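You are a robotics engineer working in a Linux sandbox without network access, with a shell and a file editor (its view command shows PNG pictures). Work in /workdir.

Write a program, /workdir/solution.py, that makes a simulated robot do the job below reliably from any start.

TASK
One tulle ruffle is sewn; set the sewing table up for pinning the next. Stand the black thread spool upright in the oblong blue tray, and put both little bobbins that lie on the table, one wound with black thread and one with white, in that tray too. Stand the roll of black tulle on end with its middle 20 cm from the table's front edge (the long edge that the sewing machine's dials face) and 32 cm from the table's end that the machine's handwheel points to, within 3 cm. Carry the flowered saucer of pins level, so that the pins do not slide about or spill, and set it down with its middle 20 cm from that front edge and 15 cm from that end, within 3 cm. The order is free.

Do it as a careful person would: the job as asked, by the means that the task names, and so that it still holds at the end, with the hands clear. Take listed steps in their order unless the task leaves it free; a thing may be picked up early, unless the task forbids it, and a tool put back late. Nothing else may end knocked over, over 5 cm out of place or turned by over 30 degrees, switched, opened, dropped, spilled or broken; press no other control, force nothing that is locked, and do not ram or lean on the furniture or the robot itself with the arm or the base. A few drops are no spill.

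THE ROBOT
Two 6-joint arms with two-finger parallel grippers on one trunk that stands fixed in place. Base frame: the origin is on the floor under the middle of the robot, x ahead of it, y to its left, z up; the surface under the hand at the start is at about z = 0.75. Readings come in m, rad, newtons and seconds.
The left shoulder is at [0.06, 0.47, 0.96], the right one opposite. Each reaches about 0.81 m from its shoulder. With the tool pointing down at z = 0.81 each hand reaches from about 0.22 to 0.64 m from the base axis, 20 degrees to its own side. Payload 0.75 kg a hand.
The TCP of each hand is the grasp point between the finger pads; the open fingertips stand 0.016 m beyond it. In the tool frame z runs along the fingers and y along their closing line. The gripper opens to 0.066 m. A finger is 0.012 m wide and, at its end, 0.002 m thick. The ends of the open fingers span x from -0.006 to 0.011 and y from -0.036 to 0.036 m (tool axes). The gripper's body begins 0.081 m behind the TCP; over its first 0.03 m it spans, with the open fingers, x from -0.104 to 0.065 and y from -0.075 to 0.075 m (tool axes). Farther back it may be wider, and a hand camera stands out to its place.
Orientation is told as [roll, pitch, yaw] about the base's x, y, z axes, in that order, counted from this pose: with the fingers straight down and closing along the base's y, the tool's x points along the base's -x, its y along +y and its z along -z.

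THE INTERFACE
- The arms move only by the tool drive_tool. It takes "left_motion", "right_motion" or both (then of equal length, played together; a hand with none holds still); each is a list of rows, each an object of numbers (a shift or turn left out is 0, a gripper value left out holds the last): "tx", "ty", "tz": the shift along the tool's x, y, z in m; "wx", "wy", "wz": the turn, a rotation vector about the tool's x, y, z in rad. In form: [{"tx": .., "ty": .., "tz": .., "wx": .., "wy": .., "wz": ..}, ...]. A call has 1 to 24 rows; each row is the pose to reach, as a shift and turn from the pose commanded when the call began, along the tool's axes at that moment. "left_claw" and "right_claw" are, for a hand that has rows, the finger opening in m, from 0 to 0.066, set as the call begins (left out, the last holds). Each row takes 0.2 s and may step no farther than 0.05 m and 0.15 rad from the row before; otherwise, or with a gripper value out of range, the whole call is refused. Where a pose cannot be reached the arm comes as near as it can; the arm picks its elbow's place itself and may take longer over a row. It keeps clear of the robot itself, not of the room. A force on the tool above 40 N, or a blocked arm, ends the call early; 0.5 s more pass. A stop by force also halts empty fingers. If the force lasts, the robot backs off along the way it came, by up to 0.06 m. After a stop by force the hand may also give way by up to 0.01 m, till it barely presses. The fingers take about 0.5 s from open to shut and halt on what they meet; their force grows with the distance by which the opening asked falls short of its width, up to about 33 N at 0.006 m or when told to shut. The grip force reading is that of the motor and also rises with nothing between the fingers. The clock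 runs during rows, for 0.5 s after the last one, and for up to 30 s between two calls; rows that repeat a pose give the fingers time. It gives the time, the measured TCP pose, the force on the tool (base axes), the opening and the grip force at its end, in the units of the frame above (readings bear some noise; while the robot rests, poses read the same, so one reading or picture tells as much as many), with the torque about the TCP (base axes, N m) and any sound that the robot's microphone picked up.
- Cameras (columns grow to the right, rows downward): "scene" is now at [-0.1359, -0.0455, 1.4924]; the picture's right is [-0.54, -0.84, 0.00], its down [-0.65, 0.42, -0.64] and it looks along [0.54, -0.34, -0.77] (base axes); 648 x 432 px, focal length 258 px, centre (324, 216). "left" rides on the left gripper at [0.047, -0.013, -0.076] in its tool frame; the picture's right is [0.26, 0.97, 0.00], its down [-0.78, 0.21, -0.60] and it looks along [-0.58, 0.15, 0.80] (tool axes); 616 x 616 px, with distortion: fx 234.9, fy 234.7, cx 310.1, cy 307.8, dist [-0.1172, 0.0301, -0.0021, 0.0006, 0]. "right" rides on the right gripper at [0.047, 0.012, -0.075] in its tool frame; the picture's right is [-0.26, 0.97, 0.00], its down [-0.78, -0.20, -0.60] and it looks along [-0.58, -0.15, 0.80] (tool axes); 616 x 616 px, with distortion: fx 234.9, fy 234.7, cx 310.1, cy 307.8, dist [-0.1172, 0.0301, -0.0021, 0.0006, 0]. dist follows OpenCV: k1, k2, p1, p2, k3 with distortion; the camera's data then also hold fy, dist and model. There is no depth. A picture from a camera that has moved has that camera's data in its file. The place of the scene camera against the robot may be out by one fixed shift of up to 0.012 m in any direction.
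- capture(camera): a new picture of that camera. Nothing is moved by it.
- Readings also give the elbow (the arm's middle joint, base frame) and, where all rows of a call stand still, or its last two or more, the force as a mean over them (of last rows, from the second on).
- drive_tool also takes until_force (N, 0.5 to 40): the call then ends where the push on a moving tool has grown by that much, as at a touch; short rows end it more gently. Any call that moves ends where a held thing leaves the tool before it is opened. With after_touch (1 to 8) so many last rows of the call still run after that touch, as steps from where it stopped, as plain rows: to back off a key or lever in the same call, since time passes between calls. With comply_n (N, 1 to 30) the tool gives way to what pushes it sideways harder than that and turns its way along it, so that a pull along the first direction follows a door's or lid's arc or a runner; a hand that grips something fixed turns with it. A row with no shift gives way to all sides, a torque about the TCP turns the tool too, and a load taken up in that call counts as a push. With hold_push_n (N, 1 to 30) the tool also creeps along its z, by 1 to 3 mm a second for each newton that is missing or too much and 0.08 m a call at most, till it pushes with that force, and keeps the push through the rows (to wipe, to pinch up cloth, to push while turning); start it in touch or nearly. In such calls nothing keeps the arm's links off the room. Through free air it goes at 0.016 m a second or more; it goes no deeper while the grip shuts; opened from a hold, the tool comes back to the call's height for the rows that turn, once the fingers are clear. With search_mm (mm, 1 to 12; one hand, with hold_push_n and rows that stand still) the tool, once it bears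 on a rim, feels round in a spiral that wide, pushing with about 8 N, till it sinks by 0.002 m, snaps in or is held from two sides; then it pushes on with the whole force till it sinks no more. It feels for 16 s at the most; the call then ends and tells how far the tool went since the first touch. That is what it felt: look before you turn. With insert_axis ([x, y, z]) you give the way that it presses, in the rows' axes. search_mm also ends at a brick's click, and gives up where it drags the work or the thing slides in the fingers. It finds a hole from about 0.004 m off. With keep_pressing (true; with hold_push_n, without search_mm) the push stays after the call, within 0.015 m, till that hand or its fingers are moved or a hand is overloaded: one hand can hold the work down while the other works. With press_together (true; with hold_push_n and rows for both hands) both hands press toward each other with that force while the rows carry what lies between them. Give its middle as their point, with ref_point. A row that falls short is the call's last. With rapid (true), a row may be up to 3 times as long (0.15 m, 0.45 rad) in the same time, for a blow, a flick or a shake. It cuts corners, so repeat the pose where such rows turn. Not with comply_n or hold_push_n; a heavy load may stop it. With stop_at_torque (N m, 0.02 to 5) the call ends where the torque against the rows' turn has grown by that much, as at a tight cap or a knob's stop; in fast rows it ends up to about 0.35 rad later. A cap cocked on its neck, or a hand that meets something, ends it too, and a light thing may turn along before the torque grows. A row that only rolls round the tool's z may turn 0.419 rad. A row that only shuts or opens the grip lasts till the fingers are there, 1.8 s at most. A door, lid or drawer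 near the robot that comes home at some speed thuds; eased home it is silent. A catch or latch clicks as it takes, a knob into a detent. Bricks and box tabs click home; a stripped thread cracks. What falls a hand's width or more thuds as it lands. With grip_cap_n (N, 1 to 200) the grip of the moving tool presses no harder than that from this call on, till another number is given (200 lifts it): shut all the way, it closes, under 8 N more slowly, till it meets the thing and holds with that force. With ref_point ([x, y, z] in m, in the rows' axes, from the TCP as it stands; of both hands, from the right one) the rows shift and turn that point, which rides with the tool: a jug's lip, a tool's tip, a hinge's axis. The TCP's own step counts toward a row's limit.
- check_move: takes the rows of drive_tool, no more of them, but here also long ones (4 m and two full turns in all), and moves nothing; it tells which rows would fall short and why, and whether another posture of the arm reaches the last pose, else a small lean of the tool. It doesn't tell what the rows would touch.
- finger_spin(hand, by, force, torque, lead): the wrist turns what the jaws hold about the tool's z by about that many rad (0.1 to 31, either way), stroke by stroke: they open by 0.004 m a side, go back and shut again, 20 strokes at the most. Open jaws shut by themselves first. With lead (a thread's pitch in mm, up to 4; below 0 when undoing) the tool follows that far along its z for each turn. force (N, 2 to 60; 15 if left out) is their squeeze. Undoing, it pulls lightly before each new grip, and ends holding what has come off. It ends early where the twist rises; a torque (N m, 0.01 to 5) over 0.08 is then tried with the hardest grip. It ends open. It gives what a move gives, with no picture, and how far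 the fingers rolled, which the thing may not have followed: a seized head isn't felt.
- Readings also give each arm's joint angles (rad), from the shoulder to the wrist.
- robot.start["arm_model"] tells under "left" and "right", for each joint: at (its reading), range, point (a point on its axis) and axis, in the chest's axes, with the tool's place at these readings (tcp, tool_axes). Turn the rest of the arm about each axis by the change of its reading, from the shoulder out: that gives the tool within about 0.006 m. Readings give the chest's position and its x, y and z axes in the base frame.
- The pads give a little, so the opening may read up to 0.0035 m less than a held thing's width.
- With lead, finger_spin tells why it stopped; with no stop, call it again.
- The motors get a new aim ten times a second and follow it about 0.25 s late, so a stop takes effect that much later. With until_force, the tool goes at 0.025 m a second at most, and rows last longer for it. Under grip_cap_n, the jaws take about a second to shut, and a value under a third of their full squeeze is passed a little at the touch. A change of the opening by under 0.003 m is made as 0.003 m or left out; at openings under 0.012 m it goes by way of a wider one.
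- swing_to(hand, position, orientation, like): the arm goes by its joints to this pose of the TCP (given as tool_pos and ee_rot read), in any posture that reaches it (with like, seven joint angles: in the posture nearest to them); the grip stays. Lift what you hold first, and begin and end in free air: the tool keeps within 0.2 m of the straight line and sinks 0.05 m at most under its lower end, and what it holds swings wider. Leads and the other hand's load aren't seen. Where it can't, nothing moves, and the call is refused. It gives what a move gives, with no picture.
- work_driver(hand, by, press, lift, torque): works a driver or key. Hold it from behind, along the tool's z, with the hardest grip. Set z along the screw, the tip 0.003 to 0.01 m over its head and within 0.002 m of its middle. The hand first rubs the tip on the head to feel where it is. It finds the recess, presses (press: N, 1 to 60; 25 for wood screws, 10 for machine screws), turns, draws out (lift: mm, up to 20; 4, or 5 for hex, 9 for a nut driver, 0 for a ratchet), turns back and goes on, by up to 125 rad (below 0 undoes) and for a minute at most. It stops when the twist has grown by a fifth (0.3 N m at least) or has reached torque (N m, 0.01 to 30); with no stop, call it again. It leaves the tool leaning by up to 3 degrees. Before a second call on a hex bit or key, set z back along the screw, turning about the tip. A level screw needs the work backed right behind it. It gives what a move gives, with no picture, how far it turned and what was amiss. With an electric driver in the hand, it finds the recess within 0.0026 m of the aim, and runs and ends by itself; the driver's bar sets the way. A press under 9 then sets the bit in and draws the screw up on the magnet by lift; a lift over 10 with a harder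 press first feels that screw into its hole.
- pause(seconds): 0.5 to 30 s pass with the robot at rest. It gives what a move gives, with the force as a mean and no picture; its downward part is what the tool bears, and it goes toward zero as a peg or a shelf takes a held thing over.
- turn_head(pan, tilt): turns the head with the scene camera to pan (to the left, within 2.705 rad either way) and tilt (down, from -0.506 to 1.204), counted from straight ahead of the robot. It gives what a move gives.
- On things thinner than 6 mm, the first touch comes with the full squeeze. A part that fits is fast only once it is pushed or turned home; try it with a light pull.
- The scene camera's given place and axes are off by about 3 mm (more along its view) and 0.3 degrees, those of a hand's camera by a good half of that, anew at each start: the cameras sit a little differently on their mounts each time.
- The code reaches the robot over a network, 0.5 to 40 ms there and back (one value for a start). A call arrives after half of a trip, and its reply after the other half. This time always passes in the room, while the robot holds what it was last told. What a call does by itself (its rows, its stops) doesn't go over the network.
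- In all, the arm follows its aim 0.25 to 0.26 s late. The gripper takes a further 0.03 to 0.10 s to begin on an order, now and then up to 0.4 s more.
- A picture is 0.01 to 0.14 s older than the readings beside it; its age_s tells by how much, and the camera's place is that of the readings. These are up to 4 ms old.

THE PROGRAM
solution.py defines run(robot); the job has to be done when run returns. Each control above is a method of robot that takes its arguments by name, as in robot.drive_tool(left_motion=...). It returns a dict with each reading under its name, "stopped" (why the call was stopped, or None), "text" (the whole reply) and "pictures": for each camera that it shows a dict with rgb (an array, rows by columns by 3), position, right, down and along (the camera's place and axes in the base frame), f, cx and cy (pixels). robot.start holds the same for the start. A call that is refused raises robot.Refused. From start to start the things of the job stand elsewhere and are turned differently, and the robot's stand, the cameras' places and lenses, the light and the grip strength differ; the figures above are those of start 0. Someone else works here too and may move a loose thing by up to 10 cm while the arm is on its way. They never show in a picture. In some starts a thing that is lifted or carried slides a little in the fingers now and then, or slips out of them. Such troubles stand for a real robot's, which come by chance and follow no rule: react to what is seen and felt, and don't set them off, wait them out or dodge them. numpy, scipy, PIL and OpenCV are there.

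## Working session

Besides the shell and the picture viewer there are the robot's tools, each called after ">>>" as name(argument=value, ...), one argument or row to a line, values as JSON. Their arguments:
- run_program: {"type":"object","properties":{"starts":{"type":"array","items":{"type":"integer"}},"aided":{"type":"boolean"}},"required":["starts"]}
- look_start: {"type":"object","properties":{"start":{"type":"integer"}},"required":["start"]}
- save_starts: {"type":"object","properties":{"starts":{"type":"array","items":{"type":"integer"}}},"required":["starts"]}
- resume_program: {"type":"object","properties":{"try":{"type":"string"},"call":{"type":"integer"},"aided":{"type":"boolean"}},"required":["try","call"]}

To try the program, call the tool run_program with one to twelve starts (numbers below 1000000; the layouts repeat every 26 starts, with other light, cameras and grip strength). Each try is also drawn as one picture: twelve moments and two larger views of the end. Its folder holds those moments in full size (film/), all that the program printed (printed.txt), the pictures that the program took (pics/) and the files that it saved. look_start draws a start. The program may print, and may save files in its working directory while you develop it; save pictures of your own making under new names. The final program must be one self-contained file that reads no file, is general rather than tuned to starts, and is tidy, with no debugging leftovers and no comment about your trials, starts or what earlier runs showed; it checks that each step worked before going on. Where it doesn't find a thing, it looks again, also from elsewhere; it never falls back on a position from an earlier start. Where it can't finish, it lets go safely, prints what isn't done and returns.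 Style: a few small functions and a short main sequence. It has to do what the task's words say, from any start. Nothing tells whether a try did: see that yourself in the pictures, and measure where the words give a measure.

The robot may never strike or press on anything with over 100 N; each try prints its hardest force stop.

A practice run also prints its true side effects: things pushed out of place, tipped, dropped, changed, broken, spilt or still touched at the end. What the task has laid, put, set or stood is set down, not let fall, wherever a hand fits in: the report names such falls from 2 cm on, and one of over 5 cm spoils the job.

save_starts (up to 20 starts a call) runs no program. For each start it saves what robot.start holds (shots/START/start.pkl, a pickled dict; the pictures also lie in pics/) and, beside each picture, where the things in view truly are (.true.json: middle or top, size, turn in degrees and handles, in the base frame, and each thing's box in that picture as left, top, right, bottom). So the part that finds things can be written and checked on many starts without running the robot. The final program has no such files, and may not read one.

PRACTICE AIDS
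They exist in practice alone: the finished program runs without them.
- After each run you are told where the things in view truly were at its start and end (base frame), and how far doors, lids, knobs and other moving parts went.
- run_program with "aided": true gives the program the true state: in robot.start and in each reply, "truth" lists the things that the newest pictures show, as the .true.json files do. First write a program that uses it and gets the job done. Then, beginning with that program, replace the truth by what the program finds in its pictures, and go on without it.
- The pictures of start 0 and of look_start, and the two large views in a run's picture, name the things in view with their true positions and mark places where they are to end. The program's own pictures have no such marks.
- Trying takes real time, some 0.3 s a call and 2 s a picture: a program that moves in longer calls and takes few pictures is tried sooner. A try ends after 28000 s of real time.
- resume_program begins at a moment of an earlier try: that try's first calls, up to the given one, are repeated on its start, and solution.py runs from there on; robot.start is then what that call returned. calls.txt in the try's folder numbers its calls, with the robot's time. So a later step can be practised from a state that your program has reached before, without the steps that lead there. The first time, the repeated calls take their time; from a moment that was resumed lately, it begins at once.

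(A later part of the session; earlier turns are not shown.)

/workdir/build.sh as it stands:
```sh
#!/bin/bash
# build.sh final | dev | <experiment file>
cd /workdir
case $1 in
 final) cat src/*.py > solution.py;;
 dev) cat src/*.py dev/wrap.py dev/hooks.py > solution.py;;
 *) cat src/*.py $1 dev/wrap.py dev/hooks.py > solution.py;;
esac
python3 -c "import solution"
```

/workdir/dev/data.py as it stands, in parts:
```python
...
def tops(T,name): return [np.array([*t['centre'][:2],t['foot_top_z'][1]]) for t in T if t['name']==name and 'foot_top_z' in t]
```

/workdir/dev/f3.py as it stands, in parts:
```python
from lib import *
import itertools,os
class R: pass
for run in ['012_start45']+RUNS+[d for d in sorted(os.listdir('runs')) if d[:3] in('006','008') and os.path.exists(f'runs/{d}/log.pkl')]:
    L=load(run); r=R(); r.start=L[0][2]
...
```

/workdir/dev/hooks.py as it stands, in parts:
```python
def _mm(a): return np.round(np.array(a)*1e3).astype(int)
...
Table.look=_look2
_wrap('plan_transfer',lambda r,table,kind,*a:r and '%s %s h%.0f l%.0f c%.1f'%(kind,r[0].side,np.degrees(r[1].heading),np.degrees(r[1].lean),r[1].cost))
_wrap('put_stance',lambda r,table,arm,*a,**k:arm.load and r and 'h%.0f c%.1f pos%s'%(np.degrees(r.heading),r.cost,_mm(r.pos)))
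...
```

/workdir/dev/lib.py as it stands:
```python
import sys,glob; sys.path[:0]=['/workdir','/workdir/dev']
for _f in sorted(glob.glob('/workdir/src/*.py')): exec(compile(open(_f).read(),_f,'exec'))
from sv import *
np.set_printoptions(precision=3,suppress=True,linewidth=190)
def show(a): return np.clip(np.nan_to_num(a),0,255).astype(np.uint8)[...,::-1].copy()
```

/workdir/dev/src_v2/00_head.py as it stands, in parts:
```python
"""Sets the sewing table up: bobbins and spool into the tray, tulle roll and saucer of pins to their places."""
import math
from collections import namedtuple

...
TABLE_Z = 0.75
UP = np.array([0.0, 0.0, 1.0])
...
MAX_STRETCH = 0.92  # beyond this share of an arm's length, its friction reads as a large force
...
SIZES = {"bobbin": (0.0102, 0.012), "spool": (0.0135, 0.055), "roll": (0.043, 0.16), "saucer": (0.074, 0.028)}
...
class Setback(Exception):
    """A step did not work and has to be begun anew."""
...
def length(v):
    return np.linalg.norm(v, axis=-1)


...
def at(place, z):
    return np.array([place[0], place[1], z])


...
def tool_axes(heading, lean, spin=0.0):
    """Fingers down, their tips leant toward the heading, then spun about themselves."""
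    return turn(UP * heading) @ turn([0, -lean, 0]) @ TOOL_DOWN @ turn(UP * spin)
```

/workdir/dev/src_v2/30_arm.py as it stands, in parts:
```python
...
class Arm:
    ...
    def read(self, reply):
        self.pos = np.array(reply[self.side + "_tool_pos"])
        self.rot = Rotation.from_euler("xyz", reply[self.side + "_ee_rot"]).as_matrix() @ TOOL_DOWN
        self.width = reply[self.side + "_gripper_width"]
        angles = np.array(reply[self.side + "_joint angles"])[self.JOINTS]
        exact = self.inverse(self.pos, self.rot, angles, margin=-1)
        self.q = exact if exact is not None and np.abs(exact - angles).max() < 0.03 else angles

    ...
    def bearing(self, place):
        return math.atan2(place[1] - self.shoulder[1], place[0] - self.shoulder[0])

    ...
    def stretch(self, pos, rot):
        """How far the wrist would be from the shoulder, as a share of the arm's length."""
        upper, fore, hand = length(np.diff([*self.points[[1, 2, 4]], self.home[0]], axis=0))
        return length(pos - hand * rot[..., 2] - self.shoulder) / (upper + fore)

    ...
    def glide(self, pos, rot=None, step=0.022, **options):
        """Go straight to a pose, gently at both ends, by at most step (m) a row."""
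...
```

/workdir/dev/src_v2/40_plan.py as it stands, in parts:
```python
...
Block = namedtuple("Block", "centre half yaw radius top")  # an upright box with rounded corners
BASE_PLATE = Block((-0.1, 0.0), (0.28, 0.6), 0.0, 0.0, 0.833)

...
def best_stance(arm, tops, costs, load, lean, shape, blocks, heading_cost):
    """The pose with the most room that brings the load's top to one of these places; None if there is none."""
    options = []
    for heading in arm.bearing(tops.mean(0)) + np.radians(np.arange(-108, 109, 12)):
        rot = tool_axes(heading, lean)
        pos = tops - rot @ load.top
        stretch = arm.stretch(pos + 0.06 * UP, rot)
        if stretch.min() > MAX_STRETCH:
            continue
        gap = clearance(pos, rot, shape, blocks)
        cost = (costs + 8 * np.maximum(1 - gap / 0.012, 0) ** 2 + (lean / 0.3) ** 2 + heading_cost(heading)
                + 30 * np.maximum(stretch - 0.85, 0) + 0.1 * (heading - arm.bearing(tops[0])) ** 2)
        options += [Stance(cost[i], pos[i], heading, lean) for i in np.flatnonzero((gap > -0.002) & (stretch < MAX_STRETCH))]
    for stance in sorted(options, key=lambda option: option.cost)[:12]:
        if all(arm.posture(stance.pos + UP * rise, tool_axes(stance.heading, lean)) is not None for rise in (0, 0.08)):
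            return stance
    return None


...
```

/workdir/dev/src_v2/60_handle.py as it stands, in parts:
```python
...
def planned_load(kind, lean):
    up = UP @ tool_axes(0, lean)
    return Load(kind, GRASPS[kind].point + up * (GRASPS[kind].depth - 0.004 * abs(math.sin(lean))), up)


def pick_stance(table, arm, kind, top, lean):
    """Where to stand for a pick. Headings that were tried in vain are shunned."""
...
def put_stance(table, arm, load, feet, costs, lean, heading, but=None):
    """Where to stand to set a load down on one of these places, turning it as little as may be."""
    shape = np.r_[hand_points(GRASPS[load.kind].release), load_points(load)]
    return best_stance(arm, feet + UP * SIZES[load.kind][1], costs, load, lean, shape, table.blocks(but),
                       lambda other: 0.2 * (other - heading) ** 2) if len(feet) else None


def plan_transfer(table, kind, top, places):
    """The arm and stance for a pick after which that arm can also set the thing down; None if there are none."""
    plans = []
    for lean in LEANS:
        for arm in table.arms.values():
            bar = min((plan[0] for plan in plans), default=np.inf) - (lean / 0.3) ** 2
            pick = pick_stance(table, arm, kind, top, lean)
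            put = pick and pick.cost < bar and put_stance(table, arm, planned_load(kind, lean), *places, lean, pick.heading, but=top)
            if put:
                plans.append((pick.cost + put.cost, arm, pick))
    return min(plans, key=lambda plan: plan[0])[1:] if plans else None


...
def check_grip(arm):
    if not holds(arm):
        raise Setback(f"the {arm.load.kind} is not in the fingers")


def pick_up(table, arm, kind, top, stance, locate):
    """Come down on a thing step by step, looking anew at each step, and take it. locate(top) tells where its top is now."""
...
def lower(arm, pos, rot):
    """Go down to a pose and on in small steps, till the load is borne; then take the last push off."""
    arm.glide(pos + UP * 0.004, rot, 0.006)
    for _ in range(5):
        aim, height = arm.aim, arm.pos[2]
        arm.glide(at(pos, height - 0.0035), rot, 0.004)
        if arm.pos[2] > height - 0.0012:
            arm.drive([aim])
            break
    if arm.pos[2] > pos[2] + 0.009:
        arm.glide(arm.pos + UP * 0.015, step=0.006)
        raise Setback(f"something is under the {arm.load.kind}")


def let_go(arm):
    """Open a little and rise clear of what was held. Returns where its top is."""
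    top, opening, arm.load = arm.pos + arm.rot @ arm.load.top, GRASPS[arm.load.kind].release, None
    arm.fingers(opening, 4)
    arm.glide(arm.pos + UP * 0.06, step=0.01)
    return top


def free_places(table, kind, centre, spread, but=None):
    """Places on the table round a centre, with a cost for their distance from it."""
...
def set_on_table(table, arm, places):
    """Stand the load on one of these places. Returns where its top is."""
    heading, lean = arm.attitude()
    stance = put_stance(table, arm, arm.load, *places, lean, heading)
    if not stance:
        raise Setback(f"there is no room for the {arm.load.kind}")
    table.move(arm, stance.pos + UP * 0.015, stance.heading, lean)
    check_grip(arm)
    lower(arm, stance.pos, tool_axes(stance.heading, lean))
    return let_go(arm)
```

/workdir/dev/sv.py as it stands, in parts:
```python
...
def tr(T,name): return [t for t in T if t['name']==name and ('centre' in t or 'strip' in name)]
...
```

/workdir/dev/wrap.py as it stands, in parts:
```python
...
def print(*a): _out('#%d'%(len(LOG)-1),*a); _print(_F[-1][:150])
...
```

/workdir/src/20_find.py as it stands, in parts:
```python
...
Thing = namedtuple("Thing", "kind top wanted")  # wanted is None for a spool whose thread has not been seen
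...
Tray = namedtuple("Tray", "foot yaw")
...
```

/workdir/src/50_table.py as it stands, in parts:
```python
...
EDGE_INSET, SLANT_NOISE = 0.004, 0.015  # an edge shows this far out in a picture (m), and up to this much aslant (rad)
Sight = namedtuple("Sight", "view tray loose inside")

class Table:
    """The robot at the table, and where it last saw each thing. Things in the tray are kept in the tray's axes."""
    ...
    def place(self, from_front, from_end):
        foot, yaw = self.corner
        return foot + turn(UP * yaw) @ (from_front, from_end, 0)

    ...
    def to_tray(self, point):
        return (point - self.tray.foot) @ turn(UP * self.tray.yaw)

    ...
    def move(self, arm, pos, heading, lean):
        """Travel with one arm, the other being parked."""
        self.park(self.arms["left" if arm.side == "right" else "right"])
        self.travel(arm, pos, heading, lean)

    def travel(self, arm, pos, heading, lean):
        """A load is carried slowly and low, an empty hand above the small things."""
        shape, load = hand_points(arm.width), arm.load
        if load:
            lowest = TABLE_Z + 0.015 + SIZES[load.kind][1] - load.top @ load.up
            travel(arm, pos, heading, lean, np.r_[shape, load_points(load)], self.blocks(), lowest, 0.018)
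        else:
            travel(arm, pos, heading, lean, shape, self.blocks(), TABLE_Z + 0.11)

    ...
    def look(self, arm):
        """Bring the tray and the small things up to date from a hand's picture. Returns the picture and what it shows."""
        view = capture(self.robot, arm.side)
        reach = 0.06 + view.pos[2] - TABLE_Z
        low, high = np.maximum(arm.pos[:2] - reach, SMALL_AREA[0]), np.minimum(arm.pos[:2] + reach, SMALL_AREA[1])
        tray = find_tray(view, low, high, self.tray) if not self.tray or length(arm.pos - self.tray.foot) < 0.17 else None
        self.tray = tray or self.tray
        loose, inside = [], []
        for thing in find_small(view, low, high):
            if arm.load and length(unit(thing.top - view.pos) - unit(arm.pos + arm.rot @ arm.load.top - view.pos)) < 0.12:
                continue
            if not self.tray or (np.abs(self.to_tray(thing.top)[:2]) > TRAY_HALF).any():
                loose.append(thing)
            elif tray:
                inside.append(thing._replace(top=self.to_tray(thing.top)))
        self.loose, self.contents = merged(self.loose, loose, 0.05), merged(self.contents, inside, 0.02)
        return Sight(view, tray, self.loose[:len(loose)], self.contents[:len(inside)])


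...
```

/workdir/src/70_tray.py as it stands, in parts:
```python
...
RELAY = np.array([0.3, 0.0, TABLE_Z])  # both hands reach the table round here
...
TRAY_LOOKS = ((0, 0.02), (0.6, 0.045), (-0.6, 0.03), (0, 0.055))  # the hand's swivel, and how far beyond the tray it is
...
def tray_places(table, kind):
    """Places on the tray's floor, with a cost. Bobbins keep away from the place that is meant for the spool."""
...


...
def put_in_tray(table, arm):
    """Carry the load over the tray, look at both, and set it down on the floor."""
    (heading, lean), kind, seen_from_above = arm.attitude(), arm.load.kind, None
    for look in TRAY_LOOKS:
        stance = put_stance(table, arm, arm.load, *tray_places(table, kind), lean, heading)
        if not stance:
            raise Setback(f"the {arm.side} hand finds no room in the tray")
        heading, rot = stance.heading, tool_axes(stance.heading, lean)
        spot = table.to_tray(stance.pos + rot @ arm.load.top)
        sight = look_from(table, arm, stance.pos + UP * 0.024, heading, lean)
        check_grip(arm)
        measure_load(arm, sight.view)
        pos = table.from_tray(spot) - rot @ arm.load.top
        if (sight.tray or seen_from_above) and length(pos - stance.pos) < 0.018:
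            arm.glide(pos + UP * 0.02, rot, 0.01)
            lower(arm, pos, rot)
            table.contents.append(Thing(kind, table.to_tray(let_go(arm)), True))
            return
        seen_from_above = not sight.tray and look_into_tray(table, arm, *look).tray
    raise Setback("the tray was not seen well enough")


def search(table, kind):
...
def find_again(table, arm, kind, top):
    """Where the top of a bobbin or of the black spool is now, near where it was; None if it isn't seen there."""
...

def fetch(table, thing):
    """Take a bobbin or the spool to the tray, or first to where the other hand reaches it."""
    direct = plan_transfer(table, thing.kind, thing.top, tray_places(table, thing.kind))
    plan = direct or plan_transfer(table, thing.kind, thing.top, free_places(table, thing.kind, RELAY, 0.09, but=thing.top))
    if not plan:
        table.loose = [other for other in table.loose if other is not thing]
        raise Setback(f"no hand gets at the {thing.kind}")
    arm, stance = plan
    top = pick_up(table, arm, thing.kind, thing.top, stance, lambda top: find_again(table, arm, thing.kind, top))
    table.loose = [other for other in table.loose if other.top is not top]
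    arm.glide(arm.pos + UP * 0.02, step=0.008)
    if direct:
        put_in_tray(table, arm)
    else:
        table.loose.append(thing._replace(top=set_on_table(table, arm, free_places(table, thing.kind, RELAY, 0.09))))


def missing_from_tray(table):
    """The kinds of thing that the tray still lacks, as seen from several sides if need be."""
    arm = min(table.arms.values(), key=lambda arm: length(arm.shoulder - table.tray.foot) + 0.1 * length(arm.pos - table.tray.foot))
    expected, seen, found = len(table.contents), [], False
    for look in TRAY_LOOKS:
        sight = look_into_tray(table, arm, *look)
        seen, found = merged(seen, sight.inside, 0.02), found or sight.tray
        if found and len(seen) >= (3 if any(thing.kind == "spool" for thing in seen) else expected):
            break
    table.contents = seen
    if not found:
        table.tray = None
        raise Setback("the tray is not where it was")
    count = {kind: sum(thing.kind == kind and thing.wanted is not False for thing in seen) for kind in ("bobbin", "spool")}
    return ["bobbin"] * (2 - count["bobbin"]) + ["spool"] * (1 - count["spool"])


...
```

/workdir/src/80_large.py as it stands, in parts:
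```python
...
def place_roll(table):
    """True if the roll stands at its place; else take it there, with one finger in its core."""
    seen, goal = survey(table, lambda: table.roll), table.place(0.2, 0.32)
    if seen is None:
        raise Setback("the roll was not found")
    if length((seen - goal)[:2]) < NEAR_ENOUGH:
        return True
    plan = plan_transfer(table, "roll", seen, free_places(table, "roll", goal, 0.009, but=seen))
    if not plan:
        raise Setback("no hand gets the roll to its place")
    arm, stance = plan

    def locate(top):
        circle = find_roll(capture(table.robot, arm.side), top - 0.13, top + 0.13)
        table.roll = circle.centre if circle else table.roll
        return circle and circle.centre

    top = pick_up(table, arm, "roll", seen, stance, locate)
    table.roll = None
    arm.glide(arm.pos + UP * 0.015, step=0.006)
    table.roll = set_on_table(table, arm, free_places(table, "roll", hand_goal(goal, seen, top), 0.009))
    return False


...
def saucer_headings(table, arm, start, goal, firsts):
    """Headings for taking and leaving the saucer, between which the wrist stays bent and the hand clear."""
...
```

```bash
cd /workdir && cat > dev/sub.py <<'E'
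def sub(f,a,b):
    f='/workdir/'+f; s=open(f).read(); assert s.count(a)==1,(f,a,s.count(a))
    open(f,'w').write(s.replace(a,b))
E
python3 - <<'E'
import sys; sys.path.insert(0,'dev')
from sub import sub
f='src/40_plan.py'
sub(f,'BASE_PLATE = Block((-0.1, 0.0), (0.28, 0.6), 0.0, 0.0, 0.833)','BASE_PLATE = Block((-0.1, 0.0), (0.28, 0.6), 0.0, 0.008, 0.84)  # with the margin that the robot keeps to itself')
sub(f,'''    options = []
    for heading in arm.bearing(tops.mean(0))''','''    least_gap, most_stretch = (-0.005, MAX_STRETCH + 0.015) if arm.load else (-0.002, MAX_STRETCH)
    options = []
    for heading in arm.bearing(tops.mean(0))''')
sub(f,'if stretch.min() > MAX_STRETCH:','if stretch.min() > most_stretch:')
sub(f,'(gap > -0.002) & (stretch < MAX_STRETCH))]','(gap > least_gap) & (stretch < most_stretch))]')
sub(f,'''    """The pose with the most room that brings the load's top to one of these places; None if there is none."""''','''    """The pose with the most room that brings the load's top to one of these places; None if there is none.
    A hand that already holds the load puts up with a little less than was planned."""''')
f='src/50_table.py'
sub(f,'length(arm.pos - self.tray.foot) < 0.17','length((arm.pos - self.tray.foot)[:2]) < 0.11')
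f='src/60_handle.py'
sub(f,'''def plan_transfer(table, kind, top, places):
    """The arm and stance for a pick after which that arm can also set the thing down; None if there are none."""''','''Transfer = namedtuple("Transfer", "cost arm pick end")


def plan_transfer(table, kind, top, places):
    """The arm and stance for a pick after which that arm can also set the thing down, and where its top ends; or None."""''')
sub(f,'''            bar = min((plan[0] for plan in plans), default=np.inf) - (lean / 0.3) ** 2
            pick = pick_stance(table, arm, kind, top, lean)
            put = pick and pick.cost < bar and put_stance(table, arm, planned_load(kind, lean), *places, lean, pick.heading, but=top)
            if put:
                plans.append((pick.cost + put.cost, arm, pick))
    return min(plans, key=lambda plan: plan[0])[1:] if plans else None
''','''            bar = min((plan.cost for plan in plans), default=np.inf) - (lean / 0.3) ** 2
            pick, load = pick_stance(table, arm, kind, top, lean), planned_load(kind, lean)
            put = pick and pick.cost < bar and put_stance(table, arm, load, *places, lean, pick.heading, but=top)
            if put:
                plans.append(Transfer(pick.cost + put.cost, arm, pick, put.pos + tool_axes(put.heading, lean) @ load.top))
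    return min(plans, key=lambda plan: plan.cost, default=None)
''')
sub(f,'''            break
    if arm.pos[2] > pos[2] + 0.009:
        arm.glide(arm.pos + UP * 0.015, step=0.006)
        raise Setback(f"something is under the {arm.load.kind}")
''','''            break
''')
sub(f,'''    table.move(arm, stance.pos + UP * 0.015, stance.heading, lean)
    check_grip(arm)
''','''    table.move(arm, stance.pos + UP * CARRY_HEIGHT, stance.heading, lean)
    check_grip(arm)
''')
f='src/50_table.py'
sub(f,'lowest = TABLE_Z + 0.015 + SIZES','lowest = TABLE_Z + CARRY_HEIGHT + SIZES')
sub(f,'Sight = namedtuple(','CARRY_HEIGHT = 0.018\nSight = namedtuple(')
f='src/70_tray.py'
sub(f,'''            lower(arm, pos, rot)
            table.contents.append(Thing(kind, table.to_tray(let_go(arm)), True))
            return
        seen_from_above''','''            lower(arm, pos, rot)
            if arm.pos[2] < pos[2] + 0.009:
                table.contents.append(Thing(kind, table.to_tray(let_go(arm)), True))
                return
            arm.glide(pos + UP * 0.024, rot, 0.006)
            sight = sight._replace(tray=None)
        seen_from_above''')
sub(f,'raise Setback("the tray was not seen well enough")','raise Setback(f"the {kind} did not get down to the tray\'s floor")')
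sub(f,'''    direct = plan_transfer(table, thing.kind, thing.top, tray_places(table, thing.kind))
    plan = direct or plan_transfer(table, thing.kind, thing.top, free_places(table, thing.kind, RELAY, 0.09, but=thing.top))
    if not plan:
        table.loose = [other for other in table.loose if other is not thing]
        raise Setback(f"no hand gets at the {thing.kind}")
    arm, stance = plan
    top = pick_up(table, arm, thing.kind, thing.top, stance, lambda top: find_again(table, arm, thing.kind, top))
    table.loose = [other for other in table.loose if other.top is not top]
    arm.glide(arm.pos + UP * 0.02, step=0.008)
    if direct:
        put_in_tray(table, arm)
    else:
        table.loose.append(thing._replace(top=set_on_table(table, arm, free_places(table, thing.kind, RELAY, 0.09))))
''','''    kind, top, _ = thing
    direct = plan_transfer(table, kind, top, tray_places(table, kind))
    relay = plan_relay(table, kind, top, direct.cost if direct else np.inf)
    if not (direct or relay):
        table.loose = [other for other in table.loose if other is not thing]
        raise Setback(f"no hand gets at the {kind}")
    _, arm, stance, end = relay or direct
    top = pick_up(table, arm, kind, top, stance, lambda near: find_again(table, arm, kind, near))
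    table.loose = [other for other in table.loose if other.top is not top]
    arm.glide(arm.pos + UP * CARRY_HEIGHT, step=0.008)
    if relay:
        table.loose.append(thing._replace(top=set_on_table(table, arm, free_places(table, kind, end, 0.009))))
    else:
        put_in_tray(table, arm)
''')
sub(f,'''def fetch(table, thing):''','''def plan_relay(table, kind, top, bar):
    """A transfer to the middle of the table, if that and the next one to the tray cost clearly less than bar."""
    relay = bar > 5 and plan_transfer(table, kind, top, free_places(table, kind, RELAY, 0.12, but=top))
    onward = relay and plan_transfer(table, kind, relay.end, tray_places(table, kind))
    return relay if onward and relay.cost + onward.cost + 2 < bar else None


def fetch(table, thing):''')
sub(f,'''    arm = min(table.arms.values(), key=lambda arm: length(arm.shoulder - table.tray.foot) + 0.1 * length(arm.pos - table.tray.foot))
    expected, seen, found = len(table.contents), [], False
    for look in TRAY_LOOKS:
''','''    arms = sorted(table.arms.values(), key=lambda arm: length(arm.shoulder - table.tray.foot) + 0.1 * length(arm.pos - table.tray.foot))
    expected, seen, found = len(table.contents), [], False
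    for arm, look in itertools.product(arms, TRAY_LOOKS):
''')
sub('src/00_head.py','import math\n','import itertools\nimport math\n')
f='src/80_large.py'
sub(f,'    arm, stance = plan\n','    _, arm, stance, _ = plan\n')
sub(f,'arm.glide(arm.pos + UP * 0.015, step=0.006)','arm.glide(arm.pos + UP * CARRY_HEIGHT, step=0.006)')
sub('dev/hooks.py',"'%s %s h%.0f l%.0f c%.1f'%(kind,r[0].side,np.degrees(r[1].heading),np.degrees(r[1].lean),r[1].cost)","'%s %s h%.0f l%.0f c%.1f tot%.1f end%s'%(kind,r.arm.side,np.degrees(r.pick.heading),np.degrees(r.pick.lean),r.pick.cost,r.cost,_mm(r.end))")
E
cat > dev/t14.py <<'E'
from lib import *
import json,time,pickle
class R: pass
def layout(s):
    T={}
    for cn in ('left','right','scene'):
        for t in json.load(open(f'/workdir/shots/{s}/pics/000_{cn}.true.json'))['things']: T[(t['name'],tuple(t.get('centre',t.get('top',[]))))]=t
    return list(T.values())
def setup(s):
    r=R(); r.start=pickle.load(open(f'/workdir/shots/{s}/start.pkl','rb')); tb=Table(r); T=layout(s)
    top=lambda t: np.array([*t['centre'][:2],t['foot_top_z'][1]])
    st=tr(T,'sewing table front strip')[0]['top']; tb.corner=np.array([st[0]-.14,st[1]-.818,.75]),0
    t=tr(T,'bobbin tray'); t=t[0] if t else [x for x in T if x['name']=='bobbin tray'][0]
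    tb.tray=Tray(at(t.get('centre',t.get('top')),.75),math.radians(t['yaw'])); tb.roll=top(tr(T,'tulle roll')[0]); tb.saucer=top(tr(T,'flowered saucer')[0])
    tb.loose=[Thing('bobbin',top(t),True) for t in tr(T,'wound bobbin')]+[Thing('spool',top(t),t['yaw']!=-90) for t in tr(T,'thread spool')]
    return tb
f=lambda p:'%s h%d l%d c%.1f'%(p.arm.side[0],np.degrees(p.pick.heading),np.degrees(p.pick.lean),p.cost) if p else 'NONE'
def small(tb):
    out=[]
    for th in [t for t in tb.loose if t.wanted]:
        o=''
        for _ in range(3):
            p=plan_transfer(tb,th.kind,th.top,tray_places(tb,th.kind)); r=plan_relay(tb,th.kind,th.top,p.cost if p else np.inf); o+=f(p)
            tb.loose=[t for t in tb.loose if t is not th]
            if not r: break
            o+=' RELAY %s %s > '%(f(r),(r.end[:2]*1e3).round().astype(int)); th=th._replace(top=r.end); tb.loose.append(th)
        if p: c=tb.to_tray(p.end); tb.contents.append(th._replace(top=c)); o+=' %s'%((c[:2]*1e3).round().astype(int))
        out.append(o)
    return out
if __name__=='__main__':
  for s in range(int(sys.argv[1]),26,2):
    tb=setup(s); t0=time.time(); out=small(tb)
    out.append('ROLL '+f(plan_transfer(tb,'roll',tb.roll,free_places(tb,'roll',tb.place(.2,.32),.009,but=tb.roll)))); tb.roll=at(tb.place(.2,.32),.91)
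    try: out.append(str(np.degrees(saucer_headings(tb,tb.arms['right'],tb.saucer,tb.place(.2,.15),np.radians([45, 60, 30, 75, 90])))))
    except Setback as e: out.append(str(e))
    print(s,' | '.join(out),'%.0fs'%(time.time()-t0))
E
export OMP_NUM_THREADS=1; python3 dev/t14.py 0 > /tmp/a.txt & python3 dev/t14.py 1 > /tmp/b.txt; wait; sort -n /tmp/a.txt /tmp/b.txt
```

```text
0 r h31 l16 c6.6 [ 12 -21] | l h-129 l16 c8.8 RELAY r h29 l-8 c0.9 [300 -40] > l h-52 l16 c5.8 [ 0 30] | l h-14 l24 c9.3 RELAY l h-14 l0 c0.4 [300  40] > r h64 l16 c6.6 [-9  0] | ROLL r h-16 l16 c3.0 | [45. 75.] 13s
1 l h-21 l0 c2.0 [ 0 30] | l h-37 l8 c4.1 [  0 -30] | l h-12 l0 c2.4 [-9  0] | ROLL r h-17 l8 c2.5 | [45. 75.] 4s
2 r h-4 l-8 c4.6 [ 0 30] | r h53 l8 c4.4 [  0 -30] | l h-21 l8 c3.1 [9 0] | ROLL r h-18 l8 c1.3 | [45. 75.] 6s
3 l h-5 l-8 c2.9 [  0 -30] | l h-46 l16 c6.2 RELAY r h53 l8 c0.4 [300   0] > l h-26 l8 c2.7 [ 0 30] | l h-12 l0 c2.3 [-9  0] | ROLL r h-18 l8 c2.0 | [60. 75.] 8s
4 r h36 l8 c2.6 [  0 -30] | l h-42 l8 c3.0 [ 0 30] | l h-12 l0 c2.4 [-9  0] | ROLL r h-6 l16 c3.7 | [45. 75.] 4s
5 l h-28 l-8 c2.7 [  0 -30] | l h-16 l0 c2.2 [ 0 30] | l h-9 l0 c2.4 [-9  0] | ROLL r h-22 l8 c1.6 | [45. 75.] 4s
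6 r h35 l8 c4.5 [  0 -30] | l h-119 l24 c13.9 RELAY r h3 l-8 c1.0 [300 -40] > l h-52 l16 c7.4 [ 0 30] | l h-10 l16 c5.9 [-9  0] | ROLL r h-27 l8 c0.9 | [45. 75.] 9s
7 l h-80 l0 c3.1 [  0 -30] | l h12 l-8 c7.2 [ 0 30] | l h-10 l0 c2.4 [-9  0] | ROLL r h6 l8 c0.5 | [45. 75.] 6s
8 r h45 l16 c4.6 [  0 -30] | l h-1 l0 c3.4 [ 0 30] | l h-14 l8 c3.0 [-9  0] | ROLL r h-4 l8 c0.5 | [45. 75.] 3s
9 l h-36 l8 c3.9 [  0 -30] | l h34 l-24 c10.5 RELAY r h18 l-16 c2.4 [260 -40] > l h39 l-8 c5.5 [12 21] | l h-20 l0 c3.4 [-9  0] | ROLL r h24 l0 c0.0 | [45. 75.] 15s
10 l h-117 l16 c7.6 [  0 -30] | r h47 l8 c6.8 [-3 30] | l h-21 l0 c2.3 [9 0] | ROLL r h-25 l8 c1.2 | [45. 75.] 9s
11 l h-50 l16 c6.3 [  0 -30] | l h-14 l-8 c2.6 [ 0 30] | l h-13 l0 c2.4 [-9  0] | ROLL r h-20 l8 c1.3 | [45. 75.] 5s
12 r h48 l8 c7.5 RELAY r h48 l16 c1.9 [300   0] > l h-38 l8 c3.0 [ 0 30] | l h-32 l8 c4.6 [  0 -30] | l h-17 l0 c2.4 [-9  0] | ROLL r h-23 l8 c0.9 | [45. 75.] 8s
13 r h49 l16 c8.1 RELAY r h49 l0 c0.3 [300 -40] > l h-40 l8 c4.2 [  0 -30] | l h5 l-8 c3.4 [ 0 30] | l h-18 l0 c2.3 [-9  0] | ROLL r h-19 l8 c1.8 | [45. 75.] 6s
14 r h51 l8 c3.4 [  0 -30] | r h50 l16 c7.8 [ 0 30] | l h-21 l0 c2.3 [-9  0] | ROLL r h-22 l8 c1.2 | [45. 75.] 6s
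15 r h46 l8 c5.7 [12 21] | r h52 l8 c7.1 [ 12 -24] | l h-15 l0 c3.3 [-9  0] | ROLL r h-13 l8 c0.5 | [45. 75.] 8s
16 l h-6 l-8 c4.2 [  0 -30] | l h-38 l8 c2.9 [ 0 30] | l h-21 l0 c2.4 [-9  0] | ROLL r h8 l8 c0.5 | [60. 75.] 4s
17 l h-39 l8 c3.6 [  0 -30] | l h-48 l24 c10.6 RELAY r h51 l0 c0.3 [300 -40] > l h-40 l8 c6.1 [12 21] | l h-18 l0 c3.5 [-9  0] | ROLL r h-22 l8 c1.0 | [60. 75.] 9s
18 l h-4 l-8 c4.1 [  0 -30] | l h1 l-8 c5.2 [ 0 30] | l h0 l0 c2.5 [-9  0] | ROLL r h26 l0 c0.0 | [45. 75.] 6s
19 r h50 l8 c4.4 [ 12 -21] | r h115 l16 c6.1 [ 9 21] | l h-24 l0 c4.4 [-12  -3] | ROLL r h-17 l8 c1.8 | [45. 75.] 7s
20 l h-37 l8 c3.9 [  0 -30] | l h-45 l16 c7.0 RELAY r h55 l8 c1.0 [300   0] > l h45 l-8 c3.5 [ 0 30] | l h-7 l0 c2.4 [-9  0] | ROLL r h-20 l8 c1.9 | [45. 75.] 8s
21 l h-64 l8 c3.5 [ 0 30] | r h109 l8 c6.5 [ 12 -24] | l h-19 l0 c2.3 [-9  0] | ROLL r h-16 l8 c1.5 | [60. 75.] 7s
22 l h-53 l24 c9.3 RELAY r h48 l16 c1.9 [300   0] > l h-26 l8 c3.0 [  0 -30] | l h-14 l-8 c2.9 [ 0 30] | l h-16 l0 c2.4 [-9  0] | ROLL r h-23 l8 c2.4 | [60. 75.] 6s
23 r h43 l16 c6.2 [ 0 30] | l h-58 l16 c6.7 [  0 -30] | l h-12 l8 c2.9 [9 0] | ROLL r h-10 l0 c0.1 | [45. 75.] 7s
24 r h47 l0 c2.5 [ 0 30] | r h117 l16 c5.1 [  0 -30] | l h-21 l0 c2.5 [9 0] | ROLL r h-17 l8 c1.0 | [45. 75.] 8s
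25 r h1 l-8 c9.0 [  6 -21] | l h-6 l-8 c0.9 [-3 18] | ROLL r h18 l0 c0.0 | [45. 75.] 4s
```

```bash
cd /workdir && python3 - <<'E'
import sys; sys.path.insert(0,'dev')
from sub import sub
f='src/70_tray.py'
sub(f,'relay = bar > 5 and','relay = bar > 6 and')
sub(f,'onward.cost + 2 < bar','onward.cost + 3.5 < bar')
E
./build.sh dev; cat > dev/res.py <<'E'
# end state of aided runs: errors of roll and saucer (mm), things in the tray's axes, tray shift
from lib import *
import os
for run in sorted(sum((glob.glob(f'/workdir/runs/{a}*') for a in sys.argv[1:]),[])):
    run=os.path.basename(run); L=load(run); S={}
    for n,k,o in L:
        T=o.get('truth') or []
        for name in ('tulle roll','flowered saucer','bobbin tray','sewing table front strip'):
            if tr(T,name): S[name]=tr(T,name)[0]
    st=np.array(S['sewing table front strip']['top'][:2])-[.14,.818]
    print(run,len(L),'roll',((S['tulle roll']['centre'][:2]-st-[.2,.32])*1e3).round(),'saucer',((S['flowered saucer']['centre'][:2]-st-[.2,.15])*1e3).round())
E
python3 dev/res.py 018
```

```text
018_start53 186 roll [-1. -3.] saucer [3. 2.]
018_start58 252 roll [ 0. -1.] saucer [ 0. -1.]
018_start60 190 roll [4. 1.] saucer [8. 2.]
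018_start61 270 roll [ 9. -1.] saucer [ 7. -8.]
018_start62 322 roll [3. 6.] saucer [-1. -3.]
018_start63 178 roll [ 4. -0.] saucer [ 0. -4.]
```

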